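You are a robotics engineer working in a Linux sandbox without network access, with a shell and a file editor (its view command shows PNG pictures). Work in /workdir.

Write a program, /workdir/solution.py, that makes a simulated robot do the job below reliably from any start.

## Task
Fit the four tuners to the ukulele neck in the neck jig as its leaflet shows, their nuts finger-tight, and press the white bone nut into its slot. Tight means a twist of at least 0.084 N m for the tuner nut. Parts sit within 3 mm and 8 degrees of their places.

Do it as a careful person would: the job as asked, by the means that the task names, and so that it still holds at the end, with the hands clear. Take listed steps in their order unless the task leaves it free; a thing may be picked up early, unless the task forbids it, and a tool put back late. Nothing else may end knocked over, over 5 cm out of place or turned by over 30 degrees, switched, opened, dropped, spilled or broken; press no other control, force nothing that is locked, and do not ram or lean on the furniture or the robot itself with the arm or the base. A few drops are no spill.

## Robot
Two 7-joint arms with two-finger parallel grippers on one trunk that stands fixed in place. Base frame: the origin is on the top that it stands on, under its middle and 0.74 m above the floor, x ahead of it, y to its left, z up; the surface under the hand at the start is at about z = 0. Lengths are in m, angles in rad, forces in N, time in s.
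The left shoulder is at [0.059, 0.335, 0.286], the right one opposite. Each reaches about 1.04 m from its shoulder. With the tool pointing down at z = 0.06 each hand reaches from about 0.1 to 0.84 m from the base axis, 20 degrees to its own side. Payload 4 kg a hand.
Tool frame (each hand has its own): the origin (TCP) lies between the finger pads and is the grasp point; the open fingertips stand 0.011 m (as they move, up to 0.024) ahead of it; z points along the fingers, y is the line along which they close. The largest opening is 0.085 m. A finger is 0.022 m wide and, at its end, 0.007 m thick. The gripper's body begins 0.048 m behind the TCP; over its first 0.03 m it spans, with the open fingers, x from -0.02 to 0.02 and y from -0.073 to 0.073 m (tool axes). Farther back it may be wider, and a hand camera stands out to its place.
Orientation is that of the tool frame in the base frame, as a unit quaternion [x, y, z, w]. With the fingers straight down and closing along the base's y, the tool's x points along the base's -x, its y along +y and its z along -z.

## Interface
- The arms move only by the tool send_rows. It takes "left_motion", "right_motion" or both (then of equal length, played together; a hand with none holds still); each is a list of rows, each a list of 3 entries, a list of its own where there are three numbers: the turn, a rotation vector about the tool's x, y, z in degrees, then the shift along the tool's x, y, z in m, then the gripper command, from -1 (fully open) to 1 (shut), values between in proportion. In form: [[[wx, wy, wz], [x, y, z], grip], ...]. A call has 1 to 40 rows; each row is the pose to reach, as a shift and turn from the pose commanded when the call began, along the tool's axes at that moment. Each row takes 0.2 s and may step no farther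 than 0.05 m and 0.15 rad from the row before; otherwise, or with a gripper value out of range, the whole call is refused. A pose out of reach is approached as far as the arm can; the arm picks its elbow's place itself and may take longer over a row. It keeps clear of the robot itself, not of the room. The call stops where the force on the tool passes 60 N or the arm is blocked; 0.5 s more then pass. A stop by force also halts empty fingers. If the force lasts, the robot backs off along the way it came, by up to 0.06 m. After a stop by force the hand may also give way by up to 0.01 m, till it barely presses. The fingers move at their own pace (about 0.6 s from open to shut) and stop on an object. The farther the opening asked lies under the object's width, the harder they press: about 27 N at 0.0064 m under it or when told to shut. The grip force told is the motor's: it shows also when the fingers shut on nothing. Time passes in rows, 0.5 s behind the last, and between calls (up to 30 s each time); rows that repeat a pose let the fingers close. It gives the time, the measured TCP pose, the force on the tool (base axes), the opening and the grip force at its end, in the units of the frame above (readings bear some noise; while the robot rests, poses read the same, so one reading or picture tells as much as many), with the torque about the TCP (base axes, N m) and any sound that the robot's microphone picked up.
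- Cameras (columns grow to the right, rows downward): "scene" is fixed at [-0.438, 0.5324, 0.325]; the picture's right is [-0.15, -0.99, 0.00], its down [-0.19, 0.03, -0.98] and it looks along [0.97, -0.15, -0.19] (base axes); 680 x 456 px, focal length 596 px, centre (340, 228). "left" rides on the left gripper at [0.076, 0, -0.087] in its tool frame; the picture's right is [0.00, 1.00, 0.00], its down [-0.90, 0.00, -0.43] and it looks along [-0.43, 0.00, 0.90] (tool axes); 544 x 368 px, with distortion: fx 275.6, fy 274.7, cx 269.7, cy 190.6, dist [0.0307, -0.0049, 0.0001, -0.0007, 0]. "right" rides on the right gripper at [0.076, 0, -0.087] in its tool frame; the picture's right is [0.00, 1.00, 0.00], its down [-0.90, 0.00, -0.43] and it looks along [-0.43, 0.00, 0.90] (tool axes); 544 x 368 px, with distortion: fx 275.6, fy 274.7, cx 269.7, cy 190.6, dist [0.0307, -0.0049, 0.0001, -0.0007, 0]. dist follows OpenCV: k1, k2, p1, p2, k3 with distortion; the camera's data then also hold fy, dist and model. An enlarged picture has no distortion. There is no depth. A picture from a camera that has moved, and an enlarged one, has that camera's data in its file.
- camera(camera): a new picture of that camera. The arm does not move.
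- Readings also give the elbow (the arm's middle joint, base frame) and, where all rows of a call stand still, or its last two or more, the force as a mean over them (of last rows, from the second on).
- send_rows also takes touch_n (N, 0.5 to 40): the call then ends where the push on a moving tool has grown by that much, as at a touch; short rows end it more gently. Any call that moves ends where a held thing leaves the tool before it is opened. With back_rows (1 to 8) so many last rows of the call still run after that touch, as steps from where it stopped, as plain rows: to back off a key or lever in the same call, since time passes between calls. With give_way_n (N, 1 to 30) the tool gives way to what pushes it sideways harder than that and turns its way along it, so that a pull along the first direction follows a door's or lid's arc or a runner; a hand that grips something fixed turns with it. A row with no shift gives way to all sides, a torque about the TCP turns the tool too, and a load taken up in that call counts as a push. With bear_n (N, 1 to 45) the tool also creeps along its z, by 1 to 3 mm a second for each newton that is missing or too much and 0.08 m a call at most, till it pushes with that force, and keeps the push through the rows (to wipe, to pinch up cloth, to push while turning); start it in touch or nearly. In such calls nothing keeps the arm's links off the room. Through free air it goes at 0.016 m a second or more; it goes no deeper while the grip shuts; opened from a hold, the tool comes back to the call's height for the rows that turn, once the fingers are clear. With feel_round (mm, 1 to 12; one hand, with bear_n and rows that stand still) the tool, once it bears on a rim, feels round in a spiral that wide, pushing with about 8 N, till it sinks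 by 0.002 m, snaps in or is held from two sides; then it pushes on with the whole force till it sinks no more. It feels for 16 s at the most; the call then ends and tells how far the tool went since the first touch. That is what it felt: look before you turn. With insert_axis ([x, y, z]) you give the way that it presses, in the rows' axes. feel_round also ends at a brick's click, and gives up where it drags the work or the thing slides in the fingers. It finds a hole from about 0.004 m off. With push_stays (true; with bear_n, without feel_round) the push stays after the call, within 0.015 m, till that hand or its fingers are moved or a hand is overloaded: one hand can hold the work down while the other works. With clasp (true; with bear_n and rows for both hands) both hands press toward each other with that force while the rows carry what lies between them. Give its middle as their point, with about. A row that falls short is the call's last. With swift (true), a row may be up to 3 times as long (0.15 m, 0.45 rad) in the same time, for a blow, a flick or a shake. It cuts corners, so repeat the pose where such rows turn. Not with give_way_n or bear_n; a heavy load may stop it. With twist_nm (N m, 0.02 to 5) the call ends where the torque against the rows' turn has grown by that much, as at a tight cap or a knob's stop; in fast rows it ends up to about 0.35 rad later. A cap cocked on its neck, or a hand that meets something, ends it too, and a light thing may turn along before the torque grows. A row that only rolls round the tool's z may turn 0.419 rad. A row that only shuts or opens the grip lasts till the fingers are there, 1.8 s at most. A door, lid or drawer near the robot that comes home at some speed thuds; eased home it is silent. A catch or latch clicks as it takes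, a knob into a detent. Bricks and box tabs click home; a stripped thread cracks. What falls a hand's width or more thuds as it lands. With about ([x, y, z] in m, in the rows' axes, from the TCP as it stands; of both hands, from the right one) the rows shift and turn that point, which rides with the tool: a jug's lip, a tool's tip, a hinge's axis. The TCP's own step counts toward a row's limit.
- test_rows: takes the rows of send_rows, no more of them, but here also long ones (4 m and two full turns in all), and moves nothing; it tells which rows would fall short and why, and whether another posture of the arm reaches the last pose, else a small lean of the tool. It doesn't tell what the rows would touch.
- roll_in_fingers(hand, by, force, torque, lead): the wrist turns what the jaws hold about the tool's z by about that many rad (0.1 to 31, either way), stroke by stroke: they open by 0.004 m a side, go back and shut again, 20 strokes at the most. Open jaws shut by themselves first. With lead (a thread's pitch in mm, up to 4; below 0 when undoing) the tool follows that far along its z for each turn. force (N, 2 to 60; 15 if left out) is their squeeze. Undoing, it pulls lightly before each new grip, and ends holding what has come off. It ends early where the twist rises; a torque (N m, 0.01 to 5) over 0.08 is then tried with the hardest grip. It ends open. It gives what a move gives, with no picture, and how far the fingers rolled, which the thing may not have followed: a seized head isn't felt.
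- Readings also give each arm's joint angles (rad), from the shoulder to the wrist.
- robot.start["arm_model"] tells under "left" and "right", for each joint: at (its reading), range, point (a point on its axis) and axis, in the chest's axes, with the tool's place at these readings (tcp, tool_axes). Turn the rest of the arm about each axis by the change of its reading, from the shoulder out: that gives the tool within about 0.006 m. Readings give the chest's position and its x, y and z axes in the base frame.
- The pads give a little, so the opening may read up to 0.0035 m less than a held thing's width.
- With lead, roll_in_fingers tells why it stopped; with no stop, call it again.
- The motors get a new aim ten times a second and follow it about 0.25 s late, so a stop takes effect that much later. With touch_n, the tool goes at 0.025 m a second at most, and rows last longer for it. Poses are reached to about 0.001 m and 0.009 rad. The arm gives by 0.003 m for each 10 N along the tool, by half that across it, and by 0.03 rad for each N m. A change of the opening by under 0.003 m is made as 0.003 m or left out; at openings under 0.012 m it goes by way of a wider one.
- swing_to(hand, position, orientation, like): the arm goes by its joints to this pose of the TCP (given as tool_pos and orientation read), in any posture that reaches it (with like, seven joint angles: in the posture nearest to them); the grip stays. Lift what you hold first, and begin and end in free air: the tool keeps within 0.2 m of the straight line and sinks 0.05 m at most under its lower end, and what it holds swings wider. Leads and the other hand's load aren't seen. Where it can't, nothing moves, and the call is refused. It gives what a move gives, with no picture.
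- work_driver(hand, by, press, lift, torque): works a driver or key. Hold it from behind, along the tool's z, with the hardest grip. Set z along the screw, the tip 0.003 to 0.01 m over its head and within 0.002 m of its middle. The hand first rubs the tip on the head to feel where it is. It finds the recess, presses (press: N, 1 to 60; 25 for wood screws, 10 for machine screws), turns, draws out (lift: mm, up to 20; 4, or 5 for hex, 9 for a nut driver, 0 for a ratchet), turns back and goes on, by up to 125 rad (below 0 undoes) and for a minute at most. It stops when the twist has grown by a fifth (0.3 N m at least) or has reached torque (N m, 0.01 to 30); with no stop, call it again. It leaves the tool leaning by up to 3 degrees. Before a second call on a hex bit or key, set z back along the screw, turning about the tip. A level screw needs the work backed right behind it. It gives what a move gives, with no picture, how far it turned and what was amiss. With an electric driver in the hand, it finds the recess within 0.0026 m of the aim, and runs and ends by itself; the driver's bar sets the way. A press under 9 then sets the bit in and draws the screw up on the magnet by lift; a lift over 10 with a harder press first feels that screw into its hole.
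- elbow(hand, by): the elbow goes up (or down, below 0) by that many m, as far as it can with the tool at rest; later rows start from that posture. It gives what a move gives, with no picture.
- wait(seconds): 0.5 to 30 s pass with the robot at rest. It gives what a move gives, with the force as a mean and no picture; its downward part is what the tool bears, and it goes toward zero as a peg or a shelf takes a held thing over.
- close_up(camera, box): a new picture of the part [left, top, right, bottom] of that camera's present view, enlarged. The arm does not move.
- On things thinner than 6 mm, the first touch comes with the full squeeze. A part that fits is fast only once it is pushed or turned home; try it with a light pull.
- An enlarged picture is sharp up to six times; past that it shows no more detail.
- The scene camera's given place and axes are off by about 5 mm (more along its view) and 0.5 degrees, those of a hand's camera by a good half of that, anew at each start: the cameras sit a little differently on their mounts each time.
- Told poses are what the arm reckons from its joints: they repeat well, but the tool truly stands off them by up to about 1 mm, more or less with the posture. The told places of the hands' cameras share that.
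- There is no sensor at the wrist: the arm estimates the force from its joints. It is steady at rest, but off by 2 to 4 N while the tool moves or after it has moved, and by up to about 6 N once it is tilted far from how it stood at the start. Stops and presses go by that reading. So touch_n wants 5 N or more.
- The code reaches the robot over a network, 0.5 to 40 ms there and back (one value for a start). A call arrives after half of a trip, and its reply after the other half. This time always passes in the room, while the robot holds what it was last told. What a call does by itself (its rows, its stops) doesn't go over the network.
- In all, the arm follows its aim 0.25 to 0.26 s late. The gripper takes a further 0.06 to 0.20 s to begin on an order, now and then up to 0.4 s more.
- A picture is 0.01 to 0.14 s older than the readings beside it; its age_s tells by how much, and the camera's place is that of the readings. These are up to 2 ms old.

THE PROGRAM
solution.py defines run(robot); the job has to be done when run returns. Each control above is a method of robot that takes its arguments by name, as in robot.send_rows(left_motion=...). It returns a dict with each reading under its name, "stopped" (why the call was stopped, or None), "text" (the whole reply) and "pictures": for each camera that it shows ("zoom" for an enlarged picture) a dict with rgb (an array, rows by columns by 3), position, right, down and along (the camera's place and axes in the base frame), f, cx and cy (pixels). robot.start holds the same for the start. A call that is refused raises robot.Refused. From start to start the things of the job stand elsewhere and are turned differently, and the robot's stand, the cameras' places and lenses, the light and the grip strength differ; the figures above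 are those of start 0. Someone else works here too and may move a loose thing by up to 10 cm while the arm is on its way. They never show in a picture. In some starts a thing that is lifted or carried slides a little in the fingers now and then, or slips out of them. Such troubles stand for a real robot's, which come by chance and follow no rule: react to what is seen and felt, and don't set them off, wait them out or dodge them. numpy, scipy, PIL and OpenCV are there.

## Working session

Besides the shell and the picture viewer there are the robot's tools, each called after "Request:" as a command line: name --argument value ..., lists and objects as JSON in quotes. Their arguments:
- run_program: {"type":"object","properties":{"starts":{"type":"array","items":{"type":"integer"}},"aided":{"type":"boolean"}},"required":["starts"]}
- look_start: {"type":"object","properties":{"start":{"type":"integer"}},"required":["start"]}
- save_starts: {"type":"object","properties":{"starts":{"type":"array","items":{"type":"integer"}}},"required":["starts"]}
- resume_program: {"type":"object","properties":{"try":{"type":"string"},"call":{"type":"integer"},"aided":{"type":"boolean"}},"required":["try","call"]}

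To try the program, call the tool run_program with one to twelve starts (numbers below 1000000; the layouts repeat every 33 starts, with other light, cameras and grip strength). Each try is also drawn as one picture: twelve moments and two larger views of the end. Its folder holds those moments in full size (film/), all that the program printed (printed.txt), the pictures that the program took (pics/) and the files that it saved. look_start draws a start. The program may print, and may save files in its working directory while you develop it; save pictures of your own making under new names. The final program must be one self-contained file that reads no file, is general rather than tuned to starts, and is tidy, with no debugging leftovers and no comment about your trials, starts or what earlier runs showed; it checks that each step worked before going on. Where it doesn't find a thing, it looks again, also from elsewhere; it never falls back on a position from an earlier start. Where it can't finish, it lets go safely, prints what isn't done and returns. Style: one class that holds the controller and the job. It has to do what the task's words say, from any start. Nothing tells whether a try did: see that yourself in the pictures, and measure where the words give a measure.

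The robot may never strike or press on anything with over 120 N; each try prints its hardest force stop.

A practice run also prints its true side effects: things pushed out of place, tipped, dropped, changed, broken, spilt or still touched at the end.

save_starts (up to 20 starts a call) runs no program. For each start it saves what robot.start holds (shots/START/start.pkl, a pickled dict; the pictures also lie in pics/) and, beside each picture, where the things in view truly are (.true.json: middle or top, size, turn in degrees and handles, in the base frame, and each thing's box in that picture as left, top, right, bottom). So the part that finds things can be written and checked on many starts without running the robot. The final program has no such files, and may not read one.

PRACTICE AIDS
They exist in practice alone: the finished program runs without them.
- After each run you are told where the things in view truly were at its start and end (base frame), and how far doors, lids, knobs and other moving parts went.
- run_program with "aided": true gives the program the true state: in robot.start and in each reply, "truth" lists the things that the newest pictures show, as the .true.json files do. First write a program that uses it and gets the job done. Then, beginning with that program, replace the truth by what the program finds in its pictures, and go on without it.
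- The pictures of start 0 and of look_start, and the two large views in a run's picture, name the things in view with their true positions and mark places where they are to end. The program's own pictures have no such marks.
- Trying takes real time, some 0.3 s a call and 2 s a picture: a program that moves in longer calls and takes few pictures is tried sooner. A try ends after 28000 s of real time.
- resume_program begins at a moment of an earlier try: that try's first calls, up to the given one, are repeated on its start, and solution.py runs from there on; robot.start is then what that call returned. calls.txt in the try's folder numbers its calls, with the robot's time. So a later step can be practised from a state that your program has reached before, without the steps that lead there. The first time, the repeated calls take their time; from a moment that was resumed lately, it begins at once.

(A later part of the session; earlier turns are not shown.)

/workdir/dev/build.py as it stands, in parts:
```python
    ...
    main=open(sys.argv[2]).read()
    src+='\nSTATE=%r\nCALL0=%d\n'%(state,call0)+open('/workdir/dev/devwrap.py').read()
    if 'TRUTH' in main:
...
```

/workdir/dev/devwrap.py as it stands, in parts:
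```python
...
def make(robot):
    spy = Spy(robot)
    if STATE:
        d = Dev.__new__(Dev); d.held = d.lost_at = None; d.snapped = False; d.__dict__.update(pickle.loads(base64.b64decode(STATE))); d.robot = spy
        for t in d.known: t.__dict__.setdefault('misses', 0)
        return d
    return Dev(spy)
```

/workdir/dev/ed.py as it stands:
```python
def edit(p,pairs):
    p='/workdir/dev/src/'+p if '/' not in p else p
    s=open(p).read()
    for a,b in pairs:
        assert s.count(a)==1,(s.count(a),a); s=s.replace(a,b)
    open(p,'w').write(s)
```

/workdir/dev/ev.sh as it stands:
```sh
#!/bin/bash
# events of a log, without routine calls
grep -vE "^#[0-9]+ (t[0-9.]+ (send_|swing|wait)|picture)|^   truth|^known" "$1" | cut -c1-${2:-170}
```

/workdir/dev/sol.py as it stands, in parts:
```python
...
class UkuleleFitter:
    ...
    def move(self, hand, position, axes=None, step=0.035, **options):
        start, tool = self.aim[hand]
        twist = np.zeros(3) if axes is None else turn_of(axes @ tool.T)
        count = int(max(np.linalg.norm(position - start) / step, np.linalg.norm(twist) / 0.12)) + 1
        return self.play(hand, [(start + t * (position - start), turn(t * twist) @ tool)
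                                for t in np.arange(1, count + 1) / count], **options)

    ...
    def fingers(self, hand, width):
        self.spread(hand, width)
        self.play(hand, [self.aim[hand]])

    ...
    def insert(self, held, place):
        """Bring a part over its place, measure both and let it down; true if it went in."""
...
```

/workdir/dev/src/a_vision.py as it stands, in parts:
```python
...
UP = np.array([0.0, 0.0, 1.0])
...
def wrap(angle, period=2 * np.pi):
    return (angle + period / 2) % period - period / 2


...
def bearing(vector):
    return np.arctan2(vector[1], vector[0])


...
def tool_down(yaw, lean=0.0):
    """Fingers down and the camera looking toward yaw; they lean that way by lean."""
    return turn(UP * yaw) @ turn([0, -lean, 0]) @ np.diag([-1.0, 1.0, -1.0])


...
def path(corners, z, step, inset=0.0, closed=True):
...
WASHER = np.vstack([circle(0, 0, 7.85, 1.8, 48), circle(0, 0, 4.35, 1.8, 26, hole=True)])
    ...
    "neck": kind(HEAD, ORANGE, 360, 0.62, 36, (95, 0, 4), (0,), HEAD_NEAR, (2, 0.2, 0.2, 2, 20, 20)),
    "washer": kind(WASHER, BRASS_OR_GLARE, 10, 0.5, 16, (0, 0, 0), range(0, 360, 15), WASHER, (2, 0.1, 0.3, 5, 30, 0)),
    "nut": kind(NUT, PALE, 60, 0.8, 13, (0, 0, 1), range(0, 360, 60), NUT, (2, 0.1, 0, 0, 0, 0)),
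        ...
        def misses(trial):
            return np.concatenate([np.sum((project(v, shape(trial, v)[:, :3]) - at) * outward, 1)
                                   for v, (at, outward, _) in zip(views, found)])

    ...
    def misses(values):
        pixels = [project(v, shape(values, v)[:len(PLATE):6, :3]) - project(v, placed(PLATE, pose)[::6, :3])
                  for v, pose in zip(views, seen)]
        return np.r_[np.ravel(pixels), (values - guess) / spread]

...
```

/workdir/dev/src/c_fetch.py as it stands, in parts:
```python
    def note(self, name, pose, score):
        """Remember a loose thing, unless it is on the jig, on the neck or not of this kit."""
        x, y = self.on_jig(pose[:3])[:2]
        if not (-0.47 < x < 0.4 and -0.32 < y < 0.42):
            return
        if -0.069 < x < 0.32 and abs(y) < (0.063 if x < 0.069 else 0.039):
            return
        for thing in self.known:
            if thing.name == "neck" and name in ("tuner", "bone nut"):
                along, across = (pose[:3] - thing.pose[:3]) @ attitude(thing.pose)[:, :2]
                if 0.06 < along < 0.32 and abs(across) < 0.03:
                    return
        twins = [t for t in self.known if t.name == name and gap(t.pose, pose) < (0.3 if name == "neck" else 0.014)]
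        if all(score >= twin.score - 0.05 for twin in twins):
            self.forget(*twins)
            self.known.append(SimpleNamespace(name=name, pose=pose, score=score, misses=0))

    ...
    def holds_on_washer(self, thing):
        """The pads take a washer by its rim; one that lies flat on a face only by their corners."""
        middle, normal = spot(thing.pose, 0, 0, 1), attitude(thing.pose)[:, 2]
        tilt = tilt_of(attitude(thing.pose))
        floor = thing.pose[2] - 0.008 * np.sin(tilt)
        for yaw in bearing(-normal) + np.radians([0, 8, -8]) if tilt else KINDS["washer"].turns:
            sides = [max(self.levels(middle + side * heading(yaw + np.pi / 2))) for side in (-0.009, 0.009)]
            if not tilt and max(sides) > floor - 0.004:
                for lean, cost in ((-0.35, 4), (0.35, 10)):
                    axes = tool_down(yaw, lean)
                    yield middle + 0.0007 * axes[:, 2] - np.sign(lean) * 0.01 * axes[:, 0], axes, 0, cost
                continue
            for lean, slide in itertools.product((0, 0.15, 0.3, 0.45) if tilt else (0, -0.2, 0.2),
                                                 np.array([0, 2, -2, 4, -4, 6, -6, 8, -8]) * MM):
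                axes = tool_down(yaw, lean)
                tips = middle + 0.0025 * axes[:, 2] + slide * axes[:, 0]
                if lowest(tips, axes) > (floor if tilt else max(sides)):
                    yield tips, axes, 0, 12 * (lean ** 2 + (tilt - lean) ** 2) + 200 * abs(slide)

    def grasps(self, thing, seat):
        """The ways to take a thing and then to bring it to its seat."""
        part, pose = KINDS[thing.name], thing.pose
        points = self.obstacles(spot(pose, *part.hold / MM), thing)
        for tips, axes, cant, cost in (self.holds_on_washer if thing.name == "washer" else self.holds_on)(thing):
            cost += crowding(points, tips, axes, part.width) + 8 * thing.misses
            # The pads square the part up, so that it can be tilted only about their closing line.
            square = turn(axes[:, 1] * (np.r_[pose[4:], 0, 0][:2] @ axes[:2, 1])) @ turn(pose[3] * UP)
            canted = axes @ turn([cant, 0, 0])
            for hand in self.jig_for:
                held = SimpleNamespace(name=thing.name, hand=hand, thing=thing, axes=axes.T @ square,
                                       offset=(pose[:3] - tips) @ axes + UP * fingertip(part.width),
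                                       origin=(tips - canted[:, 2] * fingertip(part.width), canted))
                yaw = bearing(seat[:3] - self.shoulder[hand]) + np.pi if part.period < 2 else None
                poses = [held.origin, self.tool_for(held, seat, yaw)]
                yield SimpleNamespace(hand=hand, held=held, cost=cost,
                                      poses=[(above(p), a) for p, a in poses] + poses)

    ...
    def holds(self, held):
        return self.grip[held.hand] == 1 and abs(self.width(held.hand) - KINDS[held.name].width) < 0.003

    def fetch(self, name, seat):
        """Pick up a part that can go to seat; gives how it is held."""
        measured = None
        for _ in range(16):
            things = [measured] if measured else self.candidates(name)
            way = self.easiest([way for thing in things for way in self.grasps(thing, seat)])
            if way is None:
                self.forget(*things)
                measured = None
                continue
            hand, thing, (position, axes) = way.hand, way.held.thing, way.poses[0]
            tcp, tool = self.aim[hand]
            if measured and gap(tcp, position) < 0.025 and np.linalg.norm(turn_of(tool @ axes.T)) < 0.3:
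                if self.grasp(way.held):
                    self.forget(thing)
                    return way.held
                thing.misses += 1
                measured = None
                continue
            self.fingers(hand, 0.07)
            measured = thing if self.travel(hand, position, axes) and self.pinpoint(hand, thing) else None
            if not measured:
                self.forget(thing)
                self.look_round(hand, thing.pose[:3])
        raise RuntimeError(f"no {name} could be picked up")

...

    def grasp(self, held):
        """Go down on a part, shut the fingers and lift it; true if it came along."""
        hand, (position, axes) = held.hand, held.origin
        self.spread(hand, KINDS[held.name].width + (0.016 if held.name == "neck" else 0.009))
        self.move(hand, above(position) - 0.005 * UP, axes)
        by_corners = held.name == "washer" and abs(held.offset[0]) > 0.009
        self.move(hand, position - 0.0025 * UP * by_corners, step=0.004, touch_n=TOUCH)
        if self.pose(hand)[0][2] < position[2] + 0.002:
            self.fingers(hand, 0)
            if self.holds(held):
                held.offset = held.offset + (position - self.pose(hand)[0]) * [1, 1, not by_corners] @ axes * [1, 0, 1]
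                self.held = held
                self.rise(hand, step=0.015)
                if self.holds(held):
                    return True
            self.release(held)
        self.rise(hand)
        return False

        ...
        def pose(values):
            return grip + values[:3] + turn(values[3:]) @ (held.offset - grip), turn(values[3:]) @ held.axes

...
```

View /workdir/dev/m.png

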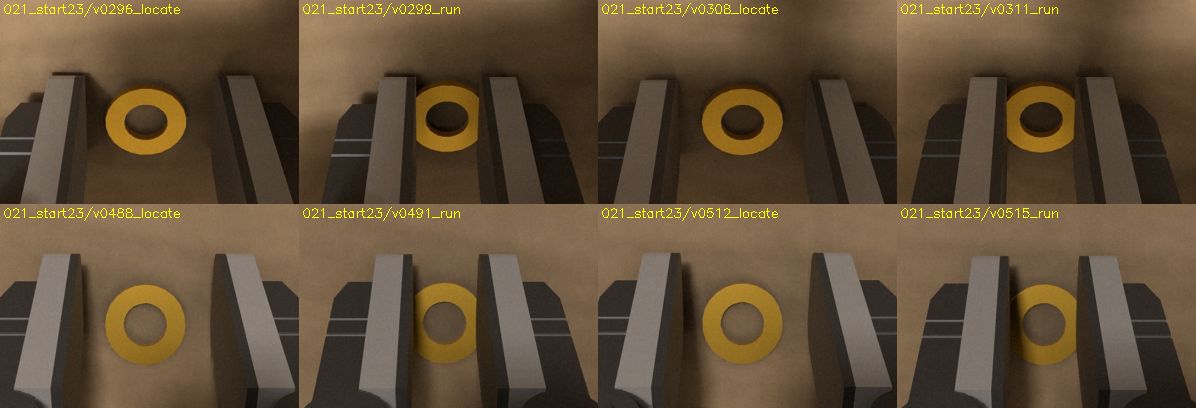

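```bash
cd /workdir; python3 - <<'E'
import sys; sys.path.insert(0,'dev')
from ed import edit
edit('c_fetch.py',[
("""            self.known.append(SimpleNamespace(name=name, pose=pose, score=score, misses=0))""",
"""            misses = [yaw for twin in twins for yaw in twin.misses]
            self.known.append(SimpleNamespace(name=name, pose=pose, score=score, misses=misses))"""),
("""                for lean, cost in ((-0.35, 4), (0.35, 10)):
                    axes = tool_down(yaw, lean)
                    yield middle + 0.0007 * axes[:, 2] - np.sign(lean) * 0.01 * axes[:, 0], axes, 0, cost
""","""                # They catch only at some places on the rim, so the hand is turned on after each miss.
                tried = sum(max(0, 1 - abs(wrap(yaw - miss, np.pi / 4)) / 0.2) for miss in thing.misses)
                for lean, cost in ((-0.35, 4), (0.35, 10)):
                    axes = tool_down(yaw, lean)
                    yield (middle + 0.0007 * axes[:, 2] - np.sign(lean) * 0.0095 * axes[:, 0], axes, 0,
                           cost + 8 * tried)
"""),
("12 * (lean ** 2 + (tilt - lean) ** 2) + 200 * abs(slide)","24 * lean ** 2 + 8 * (tilt - lean) ** 2 + 200 * abs(slide)"),
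("+ 8 * thing.misses","+ 3 * len(thing.misses)"),
("        for _ in range(16):","        for _ in range(40):"),
("                thing.misses += 1\n","                thing.misses.append(bearing(-axes[:, 0]))\n"),
("""            self.fingers(hand, 0)
            if self.holds(held):
                held.offset = held.offset + (position - self.pose(hand)[0]) * [1, 1, not by_corners] @ axes * [1, 0, 1]
                self.held = held
""","""            held.offset = held.offset + (position - self.pose(hand)[0]) * [1, 1, not by_corners] @ axes * [1, 0, 1]
            if self.pinch(held):
                self.held = held
"""),
("""    def grasp(self, held):
""","""    def pinch(self, held):
        \"\"\"Shut the fingers on a part; true if it is between them.\"\"\"
        hand = held.hand
        if held.name == "washer":
            # A hard squeeze shoots a washer away unless it is held squarely, so a light one comes first.
            for width in (0.019, 0.013):
                self.fingers(hand, width)
            self.move(hand, held.origin[0] + 0.004 * UP)
            if self.width(hand) < 0.0139:
                return False
        self.fingers(hand, 0)
        return self.holds(held)

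    def grasp(self, held):
"""),
])
edit('a_vision.py',[("(0, 0, 0), range(0, 360, 15), WASHER, (2,","(0, 0, 0), range(0, 360, 6), WASHER, (2,")])
edit('/workdir/dev/devwrap.py',[("t.__dict__.setdefault('misses', 0)","t.misses = t.__dict__.get('misses') or []")])
E
python3 dev/build.py dev dev/full.py runs/014_start23/state0113.pkl
```

```text
(no output)
```

Request:
resume_program --try "014_start23" --call 113 --aided true

```text
start 23: the program ran to its end; ended at 1678 s after 718 calls; force stops 0; side effects: none; picture: runs/022_start23/film.png
truly, at the start (base frame, m): ukulele neck middle [0.431, 0.314, 0.011], turned -87.0 degrees; ukulele tuner middle [0.178, 0.089, 0.021], turned -25.0 degrees; brass tuner washer middle [0.39, -0.037, 0.012], turned -100.0 degrees; ukulele tuner middle [0.199, -0.208, 0.021], turned 86.0 degrees; brass tuner washer middle [0.397, -0.07, 0.011], turned -89.0 degrees; ukulele tuner middle [0.474, -0.082, 0.021], turned 115.0 degrees; brass tuner washer middle [0.401, -0.108, 0.007], turned -89.0 degrees; ukulele tuner middle [0.27, -0.04, 0.021], turned 68.0 degrees; brass tuner washer middle [0.397, -0.173, 0.007], turned -92.0 degrees; tuner nut middle [0.328, -0.105, 0.003], turned -125.0 degrees; tuner nut middle [0.279, -0.148, 0.003], turned -175.0 degrees; tuner nut middle [0.348, -0.203, 0.003], turned -178.0 degrees; white bone nut middle [0.487, -0.216, 0.005], turned 32.0 degrees; tuner leaflet middle [0.622, 0.063, 0.133], turned -91.0 degrees; maple spacer middle [0.362, -0.35, 0.016], turned -90.0 degrees; cream slug coil middle [0.425, -0.39, 0.006], turned -90.0 degrees
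truly, at the end (base frame, m): ukulele neck middle [0.318, 0.212, 0.034], turned -89.0 degrees; ukulele tuner middle [0.352, 0.114, 0.033], turned -92.0 degrees; ukulele tuner middle [0.352, 0.066, 0.033], turned -92.0 degrees; ukulele tuner middle [0.288, 0.114, 0.033], turned 90.0 degrees; ukulele tuner middle [0.288, 0.066, 0.033], turned 88.0 degrees; tuner nut middle [0.121, -0.266, 0.003], turned 177.0 degrees; white bone nut middle [0.487, -0.216, 0.005], turned 32.0 degrees
Stopped: no nut could be picked up.
Not done: nut, bone nut.
```

```bash
cd /workdir; bash dev/ev.sh runs/022_start23/log.txt 200
```

```text
== state 113 before washer (-24, -20)
washer 0.75 [ 0.3902 -0.037   0.0111  0.     -0.8403 -0.4058]
pinpoint washer True [ 0.39   -0.0369  0.012   0.    ] [ 0.3902 -0.0376  0.0124  0.     -0.8403 -0.4058]
washer 0.8 [ 0.3897 -0.0368  0.0113 -0.     -0.8411 -0.4089]
pinpoint washer True [ 0.3902 -0.0376  0.0124  0.     -0.8403 -0.4058] [ 0.3892 -0.0361  0.0124 -0.     -0.8411 -0.4089]
grasp right washer [ 0.3832 -0.0269  0.0325] z axis [ 0.165  -0.2452 -0.9553] offset [-4.5859 -0.112  22.4676]
grasped True
held washer 0.84 [ 1.0607  0.1425 -0.1051  0.1455 -0.5853  0.    ]
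mark 0.56 [ 0.2264  0.5612  0.0007 -0.    ]
short washer [-0.3409  0.159   0.3566]
shows [(0.98, np.float64(0.8))]
== state 145 before washer (-24, 20)
washer 0.93 [ 0.3999 -0.107   0.0053  0.     -0.0389 -0.0816]
pinpoint washer True [ 0.3992 -0.1062  0.012   0.    ] [ 0.3999 -0.1066  0.006   0.     -0.     -0.    ]
washer 0.93 [ 0.3997 -0.1063  0.0067  0.     -0.0296  0.0634]
pinpoint washer True [ 0.3999 -0.1066  0.006   0.     -0.     -0.    ] [ 0.3997 -0.1065  0.006   0.     -0.      0.    ]
grasp right washer [ 0.3997 -0.1056  0.0323] z axis [ 0.      0.3429 -0.9394] offset [-9.8429  0.     24.4044]
grasped False
washer 0.93 [ 0.3952 -0.1719  0.0066  0.      0.0161  0.0668]
pinpoint washer True [ 0.3946 -0.1724  0.012   0.    ] [ 0.3953 -0.1721  0.006   0.      0.      0.    ]
washer 0.99 [ 0.3954 -0.173   0.0067 -0.      0.0717 -0.0003]
pinpoint washer True [ 0.3953 -0.1721  0.006   0.      0.      0.    ] [ 0.3954 -0.1729  0.006  -0.      0.     -0.    ]
grasp right washer [ 0.3955 -0.1738  0.0323] z axis [ 0.0358 -0.341  -0.9394] offset [-9.8429 -0.     24.4044]
grasped True
held washer 0.72 [ 0.7881 -0.0369 -0.11   -0.1268 -0.9831 -0.    ]
mark 0.97 [ 0.2113 -0.4836 -0.0043  0.    ]
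short washer [0.3063 0.0721 0.1014]
shows [(0.74, np.float64(0.6))]
== state 191 before washer (24, -20)
washer 0.86 [ 0.3957 -0.0706  0.01   -0.     -0.5463 -0.0065]
pinpoint washer True [ 0.3963 -0.0704  0.012   0.    ] [ 0.3957 -0.0707  0.0102 -0.     -0.5463 -0.0065]
washer 0.81 [ 0.3959 -0.0701  0.0095 -0.     -0.5263 -0.0295]
pinpoint washer True [ 0.3957 -0.0707  0.0102 -0.     -0.5463 -0.0065] [ 0.3959 -0.0698  0.01   -0.     -0.5263 -0.0295]
grasp right washer [ 0.3955 -0.0613  0.0326] z axis [ 0.  0. -1.] offset [-8.503   0.     22.5293]
grasped True
held washer 0.9 [-0.167   0.0268 -0.3668  0.0106  1.3966  0.    ]
mark 0.41 [ 0.1087  0.0952  0.0011 -0.    ]
short washer [ 0.2224  0.2728 -0.2273]
shows [(0.98, np.float64(0.4))]
== state 218 before washer (24, 20)
washer 0.94 [ 0.4    -0.1058  0.0071 -0.     -0.0287  0.0382]
pinpoint washer True [ 0.3997 -0.1065  0.006   0.     -0.      0.    ] [ 0.4001 -0.1061  0.006  -0.     -0.      0.    ]
grasp right washer [ 0.3999 -0.1052  0.0323] z axis [-0.0713  0.3354 -0.9394] offset [-9.8429  0.     24.4044]
grasped False
washer 0.93 [ 0.4011 -0.1058  0.0064  0.      0.0047  0.0507]
pinpoint washer True [ 0.4001 -0.1061  0.006  -0.     -0.      0.    ] [ 0.4011 -0.1059  0.006   0.      0.      0.    ]
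grasp right washer [ 0.4012 -0.105   0.0323] z axis [ 0.0713  0.3354 -0.9394] offset [-9.8429 -0.     24.4044]
grasped False
washer 0.92 [ 0.4014 -0.1059  0.0065  0.     -0.0134  0.0833]
pinpoint washer True [ 0.4011 -0.1059  0.006   0.      0.      0.    ] [ 0.4014 -0.106   0.006   0.     -0.      0.    ]
grasp right washer [ 0.4014 -0.1052  0.0323] z axis [ 0.      0.3429 -0.9394] offset [-9.8429  0.     24.4044]
grasped False
washer 0.91 [ 0.4011 -0.1042  0.007  -0.     -0.091   0.112 ]
pinpoint washer True [ 0.4014 -0.106   0.006   0.     -0.      0.    ] [ 0.4012 -0.1044  0.006  -0.     -0.      0.    ]
grasp right washer [ 0.4009 -0.1036  0.0323] z axis [-0.1395  0.3133 -0.9394] offset [-9.8429 -0.     24.4044]
grasped False
washer 0.92 [ 0.401  -0.1043  0.0067 -0.     -0.0327  0.0838]
pinpoint washer True [ 0.4012 -0.1044  0.006  -0.     -0.      0.    ] [ 0.401  -0.1045  0.006  -0.     -0.      0.    ]
grasp right washer [ 0.4009 -0.1036  0.0323] z axis [-0.0713  0.3354 -0.9394] offset [-9.8429  0.     24.4044]
grasped False
washer 0.97 [ 0.4013 -0.1045  0.0071 -0.     -0.0257  0.0942]
pinpoint washer True [ 0.401  -0.1045  0.006  -0.     -0.      0.    ] [ 0.4013 -0.1048  0.006  -0.     -0.      0.    ]
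grasp right washer [ 0.4014 -0.1039  0.0323] z axis [ 0.0358  0.341  -0.9394] offset [-9.8429  0.     24.4044]
grasped False
washer 0.92 [ 0.4013 -0.1048  0.007  -0.     -0.0464  0.1231]
pinpoint washer True [ 0.4013 -0.1048  0.006  -0.     -0.      0.    ] [ 0.4014 -0.1051  0.006  -0.     -0.      0.    ]
grasp right washer [ 0.4013 -0.1042  0.0323] z axis [-0.0358  0.341  -0.9394] offset [-9.8429 -0.     24.4044]
grasped False
washer 0.91 [ 0.4015 -0.1051  0.0058 -0.      0.1324  0.1237]
pinpoint washer True [ 0.4014 -0.1051  0.006  -0.     -0.      0.    ] [ 0.4015 -0.1051  0.006  -0.      0.      0.    ]
grasp right washer [ 0.4018 -0.1043  0.0323] z axis [ 0.106   0.3261 -0.9394] offset [-9.8429 -0.     24.4044]
grasped True
held washer 0.76 [ 0.2367  0.0093 -0.1158 -0.5729 -7.9362 -0.    ]
mark 0.69 [ 0.0717  0.5107  0.0022 -0.    ]
short washer [-0.0198  0.2345  0.2853]
shows [(0.89, np.float64(0.8))]
== state 331 before nut (-24, -20)
pinpoint nut True [ 0.3278 -0.1044  0.      0.4189] [ 0.3267 -0.1047  0.      0.4353]
grasp right nut [ 0.3267 -0.1047  0.0252] z axis [ 0.  0. -1.] offset [ 0.      0.     25.1978]
grasped True
held nut 0.7 [ 0.2978  0.0418 -0.      0.     -0.      0.    ]
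mark 0.5 [ 0.0109  0.1949 -0.0053  0.    ]
short nut [0.0824 0.2563 0.1015]
#345 t590.3 roll_ r n0 {'by': 7.0, 'force': 20, 'torque': 0.13, 'lead': 1.25} p[0.3388, 0.0668, 0.068] F[-0.3, -1.0, -0.3] T[0.09, 0.11, 0.07] w0.0213 f0 q[1.02, 0.7, 0.1, 1.7, -0.1, 0.75, -0.63] fing
rolled 6.999 0 [0.1048 0.7981 4.7984]
#347 t622.9 roll_ r n0 {'by': 7.0, 'force': 20, 'torque': 0.13, 'lead': 1.25} p[0.3383, 0.066, 0.0631] F[-1.0, -0.2, -2.9] T[0.17, -0.08, -0.06] w0.0201 f0 q[1.11, 0.71, 0.25, 1.71, -0.24, 0.75, -1.22
rolled 13.998 0 [-0.3952 -0.0019 -0.1016]
#349 t655.7 roll_ r n0 {'by': 7.0, 'force': 20, 'torque': 0.13, 'lead': 1.25} p[0.3384, 0.0659, 0.0626] F[-1.3, -0.8, -0.9] T[0.13, -0.14, -0.16] w0.0213 f0 q[1.22, 0.73, 0.41, 1.72, -0.4, 0.78, -1.8]
rolled 20.997 0 [-0.2952 -0.1019 -0.6016]
#351 t688.0 roll_ r n0 {'by': 7.0, 'force': 20, 'torque': 0.13, 'lead': 1.25} p[0.3378, 0.0661, 0.0624] F[-1.3, -0.4, -1.0] T[-0.06, -0.11, -0.24] w0.0213 f0 q[1.33, 0.76, 0.59, 1.72, -0.56, 0.83, -2.
rolled 27.996 0 [-0.8952  0.0981 -0.8016]
#353 t730.0 roll_ r n0 {'by': 7.0, 'force': 20, 'torque': 0.13, 'lead': 1.25} p[0.3384, 0.0658, 0.0621] F[-1.4, -2.3, -1.1] T[0.44, -0.08, -0.06] w0.0213 f0 q[0.9, 0.71, -0.08, 1.7, 0.06, 0.74, -0.49]
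rolled 34.995 0 [-0.2952 -0.2019 -1.1016]
#355 t747.1 roll_ r n0 {'by': 7.0, 'force': 20, 'torque': 0.13, 'lead': 1.25} p[0.3388, 0.066, 0.0633] F[0.9, -2.4, -0.9] T[0.24, 0.22, -0.11] w0.0213 f0 q[1.24, 0.74, 0.47, 1.71, -0.45, 0.8, -2.07] f
rolled 37.507999999999996 1 [ 0.1048 -0.0019  0.0984]
#357 t758.7 roll_ r n0 {'by': 2.0, 'force': 20, 'torque': 0.13, 'lead': 1.25} p[0.3388, 0.0659, 0.0632] F[-0.9, -0.4, -1.7] T[0.1, -0.05, 0.01] w0.0213 f0 q[1.26, 0.74, 0.5, 1.71, -0.48, 0.8, -2.16] f
rolled 38.007999999999996 2 [ 0.1048 -0.1019 -0.0016]
== state 358 before nut (-24, 20)
pinpoint nut True [ 0.2786 -0.1483  0.      0.6283] [ 0.2782 -0.1486  0.      0.6243]
grasp right nut [ 0.2782 -0.1486  0.0252] z axis [ 0.  0. -1.] offset [ 0.      0.     25.1978]
grasped False
pinpoint nut True [ 0.3474 -0.2026  0.      0.6283] [ 0.3249 -0.1973  0.      0.7072]
grasp right nut [ 0.3249 -0.1973  0.0252] z axis [ 0.  0. -1.] offset [ 0.      0.     25.1978]
grasped False
pinpoint nut True [ 0.3249 -0.1973  0.      0.7072] [ 0.3469 -0.2025  0.      0.5539]
grasp right nut [ 0.3469 -0.2025  0.0252] z axis [ 0.  0. -1.] offset [ 0.      0.     25.1978]
grasped False
pinpoint nut False [ 0.2782 -0.1486  0.      0.6243] [ 0.2782 -0.1486  0.      0.6243]
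LOOKED ROUND [('nut', 0.96, [0.121, -0.267]), ('bone nut', 0.93, [0.485, -0.216]), ('nut', 0.95, [0.326, -0.198]), ('nut', 0.92, [0.348, -0.203])]
pinpoint nut True [ 0.3262 -0.1978  0.      0.8378] [ 0.3472 -0.2025  0.      0.5577]
grasp right nut [ 0.3472 -0.2025  0.0252] z axis [ 0.  0. -1.] offset [ 0.      0.     25.1978]
grasped True
held nut 0.79 [ 0.0398  0.1084 -0.      0.     -0.      0.    ]
mark 0.44 [ 0.2158  0.3677 -0.0051  0.    ]
short nut [-0.0047 -0.287   0.2014]
#396 t848.8 roll_ r n0 {'by': 7.0, 'force': 20, 'torque': 0.13, 'lead': 1.25} p[0.2982, 0.0665, 0.0674] F[-1.4, -0.4, -1.5] T[0.05, -0.2, 0.02] w0.0213 f0 q[1.1, 0.66, 0.1, 1.78, -0.09, 0.7, -0.64] fi
rolled 6.999 0 [-0.4956  0.6794  4.1984]
#398 t881.3 roll_ r n0 {'by': 7.0, 'force': 20, 'torque': 0.13, 'lead': 1.25} p[0.2984, 0.0658, 0.0628] F[-1.1, -0.7, -0.2] T[0.19, -0.06, 0.11] w0.0213 f0 q[1.19, 0.68, 0.24, 1.79, -0.24, 0.7, -1.23]
rolled 13.998 0 [-0.2956 -0.0206 -0.4016]
#400 t914.4 roll_ r n0 {'by': 7.0, 'force': 20, 'torque': 0.13, 'lead': 1.25} p[0.2982, 0.0658, 0.0629] F[-0.4, -1.2, -2.3] T[0.15, -0.14, 0.04] w0.0213 f0 q[1.31, 0.7, 0.42, 1.8, -0.39, 0.73, -1.8] f
rolled 20.997 0 [-0.4956 -0.0206 -0.3016]
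#402 t947.0 roll_ r n0 {'by': 7.0, 'force': 20, 'torque': 0.13, 'lead': 1.25} p[0.2982, 0.0659, 0.0628] F[-2.2, 0.3, -0.9] T[-0.17, -0.29, 0.09] w0.0213 f0 q[1.42, 0.73, 0.6, 1.8, -0.56, 0.78, -2.37] 
rolled 27.996 0 [-0.4956  0.0794 -0.4016]
#404 t978.6 roll_ r n0 {'by': 7.0, 'force': 20, 'torque': 0.13, 'lead': 1.25} p[0.2985, 0.0663, 0.0624] F[-0.3, 0.9, 0.8] T[-0.24, 0.05, -0.07] w0.0213 f0 q[1.53, 0.79, 0.79, 1.8, -0.72, 0.87, -2.96] 
rolled 34.995 0 [-0.1956  0.4794 -0.8016]
#406 t1004.7 roll_ r n0 {'by': 7.0, 'force': 20, 'torque': 0.13, 'lead': 1.25} p[0.2982, 0.0666, 0.0639] F[0.0, -1.5, -2.3] T[0.08, 0.1, 0.04] w0.0213 f0 q[1.35, 0.71, 0.48, 1.79, -0.44, 0.75, -2.04] 
rolled 37.507999999999996 1 [-0.4956  0.7794  0.6984]
#408 t1016.3 roll_ r n0 {'by': 2.0, 'force': 20, 'torque': 0.13, 'lead': 1.25} p[0.2985, 0.0666, 0.0638] F[-0.4, 0.7, -0.5] T[-0.16, 0.1, 0.0] w0.0213 f0 q[1.36, 0.71, 0.51, 1.79, -0.46, 0.76, -2.11] 
rolled 38.007999999999996 2 [-0.1956  0.7794  0.5984]
== state 409 before nut (24, -20)
pinpoint nut True [ 0.3478 -0.2026  0.      0.6283] [ 0.3253 -0.1975  0.      0.7058]
grasp right nut [ 0.3253 -0.1975  0.0252] z axis [ 0.  0. -1.] offset [ 0.      0.     25.1978]
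grasped True
held nut 0.77 [-0.0606  0.0822 -0.      0.     -0.      0.    ]
mark 0.47 [ 0.2435  0.1665 -0.0045  0.    ]
short nut [-0.1766  0.5077  0.1007]
#422 t1071.2 roll_ r n0 {'by': 7.0, 'force': 20, 'torque': 0.13, 'lead': 1.25} p[0.3381, 0.1138, 0.068] F[-0.1, -0.5, 0.7] T[0.25, 0.08, 0.12] w0.0213 f0 q[1.05, 0.77, 0.09, 1.54, -0.09, 0.84, -0.64] 
rolled 6.999 0 [-0.3776 -0.2014  4.7984]
#424 t1104.1 roll_ r n0 {'by': 7.0, 'force': 20, 'torque': 0.13, 'lead': 1.25} p[0.3392, 0.1137, 0.063] F[-0.1, 0.6, -1.1] T[0.07, -0.06, 0.15] w0.0201 f0 q[1.12, 0.78, 0.21, 1.55, -0.22, 0.84, -1.24]
rolled 13.998 0 [ 0.7224 -0.3014 -0.2016]
#426 t1137.3 roll_ r n0 {'by': 7.0, 'force': 20, 'torque': 0.13, 'lead': 1.25} p[0.3389, 0.1141, 0.0627] F[-0.8, -1.1, -0.3] T[0.28, -0.21, -0.06] w0.0213 f0 q[1.22, 0.79, 0.37, 1.55, -0.37, 0.87, -1.
rolled 20.997 0 [ 0.4224  0.0986 -0.5016]
#428 t1169.2 roll_ r n0 {'by': 7.0, 'force': 20, 'torque': 0.13, 'lead': 1.25} p[0.3389, 0.1143, 0.0631] F[-1.0, -1.4, 0.6] T[0.21, -0.26, -0.07] w0.0213 f0 q[1.32, 0.83, 0.55, 1.56, -0.52, 0.92, -2.4
rolled 27.996 0 [ 0.4224  0.2986 -0.1016]
#430 t1210.8 roll_ r n0 {'by': 7.0, 'force': 20, 'torque': 0.13, 'lead': 1.25} p[0.3399, 0.114, 0.0627] F[-0.9, 0.3, -1.6] T[-0.06, 0.02, -0.1] w0.0213 f0 q[0.94, 0.78, -0.1, 1.53, 0.08, 0.84, -0.5] f
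rolled 34.995 0 [ 1.4224 -0.0014 -0.5016]
#432 t1228.0 roll_ r n0 {'by': 7.0, 'force': 20, 'torque': 0.13, 'lead': 1.25} p[0.3387, 0.1143, 0.0634] F[-1.9, -0.1, -1.8] T[-0.02, -0.33, -0.08] w0.0213 f0 q[1.26, 0.81, 0.44, 1.55, -0.41, 0.89, -2
rolled 37.369 1 [0.2224 0.2986 0.1984]
#434 t1239.8 roll_ r n0 {'by': 2.0, 'force': 20, 'torque': 0.13, 'lead': 1.25} p[0.3386, 0.1141, 0.0633] F[-0.9, -0.5, -1.1] T[0.14, -0.13, 0.02] w0.0213 f0 q[1.27, 0.81, 0.46, 1.55, -0.43, 0.89, -2.2
rolled 37.869 2 [0.1224 0.0986 0.0984]
== state 435 before nut (24, 20)
#440 swing_to REFUSED it found no way there; nothing moved
#443 swing_to REFUSED it found no way there; nothing moved
#446 swing_to REFUSED it found no way there; nothing moved
LOOKED ROUND [('bone nut', 0.93, [0.485, -0.216]), ('nut', 0.88, [0.121, -0.265])]
#449 swing_to REFUSED it found no way there; nothing moved
#452 swing_to REFUSED it found no way there; nothing moved
#455 swing_to REFUSED it found no way there; nothing moved
LOOKED ROUND [('bone nut', 0.93, [0.485, -0.216]), ('nut', 0.86, [0.121, -0.265])]
#458 swing_to REFUSED it found no way there; nothing moved
#461 swing_to REFUSED it found no way there; nothing moved
#464 swing_to REFUSED it found no way there; nothing moved
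LOOKED ROUND [('bone nut', 0.93, [0.485, -0.216]), ('nut', 0.86, [0.121, -0.265])]
#467 swing_to REFUSED it found no way there; nothing moved
#470 swing_to REFUSED it found no way there; nothing moved
#473 swing_to REFUSED it found no way there; nothing moved
LOOKED ROUND [('bone nut', 0.93, [0.485, -0.216]), ('nut', 0.85, [0.121, -0.265])]
#476 swing_to REFUSED it found no way there; nothing moved
#479 swing_to REFUSED it found no way there; nothing moved
#482 swing_to REFUSED it found no way there; nothing moved
LOOKED ROUND [('bone nut', 0.93, [0.485, -0.216]), ('nut', 0.87, [0.121, -0.265])]
#485 swing_to REFUSED it found no way there; nothing moved
#488 swing_to REFUSED it found no way there; nothing moved
#491 swing_to REFUSED it found no way there; nothing moved
LOOKED ROUND [('bone nut', 0.93, [0.485, -0.216]), ('nut', 0.84, [0.121, -0.265])]
#494 swing_to REFUSED it found no way there; nothing moved
#497 swing_to REFUSED it found no way there; nothing moved
#500 swing_to REFUSED it found no way there; nothing moved
LOOKED ROUND [('bone nut', 0.93, [0.485, -0.216]), ('nut', 0.81, [0.121, -0.265])]
#503 swing_to REFUSED it found no way there; nothing moved
#506 swing_to REFUSED it found no way there; nothing moved
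#509 swing_to REFUSED it found no way there; nothing moved
LOOKED ROUND [('bone nut', 0.93, [0.485, -0.216]), ('nut', 0.84, [0.121, -0.265])]
#512 swing_to REFUSED it found no way there; nothing moved
#515 swing_to REFUSED it found no way there; nothing moved
#518 swing_to REFUSED it found no way there; nothing moved
LOOKED ROUND [('bone nut', 0.93, [0.485, -0.216]), ('nut', 0.83, [0.12, -0.265])]
#521 swing_to REFUSED it found no way there; nothing moved
#524 swing_to REFUSED it found no way there; nothing moved
#527 swing_to REFUSED it found no way there; nothing moved
LOOKED ROUND [('bone nut', 0.93, [0.485, -0.216]), ('nut', 0.87, [0.12, -0.265])]
#530 swing_to REFUSED it found no way there; nothing moved
#533 swing_to REFUSED it found no way there; nothing moved
#536 swing_to REFUSED it found no way there; nothing moved
LOOKED ROUND [('bone nut', 0.93, [0.485, -0.216])]
#551 swing_to REFUSED it found no way there; nothing moved
#554 swing_to REFUSED it found no way there; nothing moved
#557 swing_to REFUSED it found no way there; nothing moved
LOOKED ROUND [('bone nut', 0.92, [0.485, -0.213]), ('nut', 0.86, [0.121, -0.265])]
#560 swing_to REFUSED it found no way there; nothing moved
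#563 swing_to REFUSED it found no way there; nothing moved
#566 swing_to REFUSED it found no way there; nothing moved
LOOKED ROUND [('bone nut', 0.92, [0.485, -0.213]), ('nut', 0.81, [0.122, -0.263])]
#569 swing_to REFUSED it found no way there; nothing moved
#572 swing_to REFUSED it found no way there; nothing moved
#575 swing_to REFUSED it found no way there; nothing moved
LOOKED ROUND [('bone nut', 0.92, [0.485, -0.213]), ('nut', 0.83, [0.122, -0.265])]
#578 swing_to REFUSED it found no way there; nothing moved
#581 swing_to REFUSED it found no way there; nothing moved
#584 swing_to REFUSED it found no way there; nothing moved
LOOKED ROUND [('bone nut', 0.92, [0.485, -0.213]), ('nut', 0.87, [0.121, -0.265])]
#587 swing_to REFUSED it found no way there; nothing moved
#590 swing_to REFUSED it found no way there; nothing moved
#593 swing_to REFUSED it found no way there; nothing moved
LOOKED ROUND [('bone nut', 0.92, [0.485, -0.213]), ('nut', 0.86, [0.121, -0.265])]
#596 swing_to REFUSED it found no way there; nothing moved
#599 swing_to REFUSED it found no way there; nothing moved
#602 swing_to REFUSED it found no way there; nothing moved
LOOKED ROUND [('bone nut', 0.92, [0.485, -0.213]), ('nut', 0.86, [0.121, -0.265])]
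#605 swing_to REFUSED it found no way there; nothing moved
#608 swing_to REFUSED it found no way there; nothing moved
#611 swing_to REFUSED it found no way there; nothing moved
LOOKED ROUND [('bone nut', 0.92, [0.485, -0.213]), ('nut', 0.86, [0.121, -0.266])]
#614 swing_to REFUSED it found no way there; nothing moved
#617 swing_to REFUSED it found no way there; nothing moved
#620 swing_to REFUSED it found no way there; nothing moved
LOOKED ROUND [('bone nut', 0.92, [0.485, -0.213]), ('nut', 0.87, [0.121, -0.265])]
#623 swing_to REFUSED it found no way there; nothing moved
#626 swing_to REFUSED it found no way there; nothing moved
#629 swing_to REFUSED it found no way there; nothing moved
LOOKED ROUND [('bone nut', 0.92, [0.485, -0.213]), ('nut', 0.86, [0.121, -0.265])]
#632 swing_to REFUSED it found no way there; nothing moved
#635 swing_to REFUSED it found no way there; nothing moved
#638 swing_to REFUSED it found no way there; nothing moved
LOOKED ROUND [('bone nut', 0.92, [0.485, -0.213]), ('nut', 0.82, [0.122, -0.265])]
#641 swing_to REFUSED it found no way there; nothing moved
#644 swing_to REFUSED it found no way there; nothing moved
#647 swing_to REFUSED it found no way there; nothing moved
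LOOKED ROUND [('bone nut', 0.92, [0.485, -0.213]), ('nut', 0.85, [0.121, -0.265])]
#650 swing_to REFUSED it found no way there; nothing moved
#653 swing_to REFUSED it found no way there; nothing moved
#656 swing_to REFUSED it found no way there; nothing moved
LOOKED ROUND [('bone nut', 0.92, [0.485, -0.213])]
#662 swing_to REFUSED it found no way there; nothing moved
#665 swing_to REFUSED it found no way there; nothing moved
#668 swing_to REFUSED it found no way there; nothing moved
LOOKED ROUND [('bone nut', 0.93, [0.485, -0.216])]
#687 swing_to REFUSED it found no way there; nothing moved
#690 swing_to REFUSED it found no way there; nothing moved
#693 swing_to REFUSED it found no way there; nothing moved
LOOKED ROUND [('bone nut', 0.93, [0.484, -0.216]), ('nut', 0.87, [0.122, -0.265])]
#696 swing_to REFUSED it found no way there; nothing moved
#699 swing_to REFUSED it found no way there; nothing moved
#702 swing_to REFUSED it found no way there; nothing moved
LOOKED ROUND [('bone nut', 0.93, [0.484, -0.216]), ('nut', 0.84, [0.122, -0.264])]
#705 swing_to REFUSED it found no way there; nothing moved
#708 swing_to REFUSED it found no way there; nothing moved
#711 swing_to REFUSED it found no way there; nothing moved
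LOOKED ROUND [('bone nut', 0.93, [0.484, -0.216]), ('nut', 0.82, [0.122, -0.264])]
#714 swing_to REFUSED it found no way there; nothing moved
#717 swing_to REFUSED it found no way there; nothing moved
#720 swing_to REFUSED it found no way there; nothing moved
LOOKED ROUND [('bone nut', 0.93, [0.484, -0.216]), ('nut', 0.84, [0.121, -0.264])]
#723 swing_to REFUSED it found no way there; nothing moved
#726 swing_to REFUSED it found no way there; nothing moved
#729 swing_to REFUSED it found no way there; nothing moved
LOOKED ROUND [('bone nut', 0.93, [0.484, -0.216]), ('nut', 0.87, [0.122, -0.264])]
#732 swing_to REFUSED it found no way there; nothing moved
#735 swing_to REFUSED it found no way there; nothing moved
#738 swing_to REFUSED it found no way there; nothing moved
LOOKED ROUND [('bone nut', 0.93, [0.484, -0.216]), ('nut', 0.83, [0.122, -0.264])]
#741 swing_to REFUSED it found no way there; nothing moved
#744 swing_to REFUSED it found no way there; nothing moved
#747 swing_to REFUSED it found no way there; nothing moved
LOOKED ROUND [('bone nut', 0.93, [0.484, -0.216]), ('nut', 0.81, [0.121, -0.265])]
#750 swing_to REFUSED it found no way there; nothing moved
#753 swing_to REFUSED it found no way there; nothing moved
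#756 swing_to REFUSED it found no way there; nothing moved
LOOKED ROUND [('bone nut', 0.93, [0.484, -0.216]), ('nut', 0.85, [0.121, -0.264])]
#759 swing_to REFUSED it found no way there; nothing moved
#762 swing_to REFUSED it found no way there; nothing moved
#765 swing_to REFUSED it found no way there; nothing moved
LOOKED ROUND [('bone nut', 0.93, [0.484, -0.216]), ('nut', 0.87, [0.122, -0.264])]
#768 swing_to REFUSED it found no way there; nothing moved
#771 swing_to REFUSED it found no way there; nothing moved
#774 swing_to REFUSED it found no way there; nothing moved
LOOKED ROUND [('bone nut', 0.93, [0.484, -0.216]), ('nut', 0.86, [0.121, -0.264])]
#777 swing_to REFUSED it found no way there; nothing moved
#780 swing_to REFUSED it found no way there; nothing moved
#783 swing_to REFUSED it found no way there; nothing moved
LOOKED ROUND [('bone nut', 0.93, [0.484, -0.216]), ('nut', 0.83, [0.122, -0.264])]
#786 swing_to REFUSED it found no way there; nothing moved
#789 swing_to REFUSED it found no way there; nothing moved
#792 swing_to REFUSED it found no way there; nothing moved
LOOKED ROUND [('bone nut', 0.93, [0.484, -0.216]), ('nut', 0.81, [0.122, -0.264])]
#795 swing_to REFUSED it found no way there; nothing moved
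#798 swing_to REFUSED it found no way there; nothing moved
#801 swing_to REFUSED it found no way there; nothing moved
LOOKED ROUND [('bone nut', 0.93, [0.484, -0.216]), ('nut', 0.82, [0.121, -0.264])]
#804 swing_to REFUSED it found no way there; nothing moved
#807 swing_to REFUSED it found no way there; nothing moved
#810 swing_to REFUSED it found no way there; nothing moved
LOOKED ROUND [('bone nut', 0.93, [0.484, -0.216]), ('nut', 0.82, [0.121, -0.264])]
#813 swing_to REFUSED it found no way there; nothing moved
#816 swing_to REFUSED it found no way there; nothing moved
#819 swing_to REFUSED it found no way there; nothing moved
LOOKED ROUND [('bone nut', 0.93, [0.484, -0.216]), ('nut', 0.87, [0.122, -0.264])]
#822 swing_to REFUSED it found no way there; nothing moved
#825 swing_to REFUSED it found no way there; nothing moved
#828 swing_to REFUSED it found no way there; nothing moved
LOOKED ROUND [('bone nut', 0.93, [0.484, -0.216]), ('nut', 0.86, [0.122, -0.264])]
== state 829 end
```

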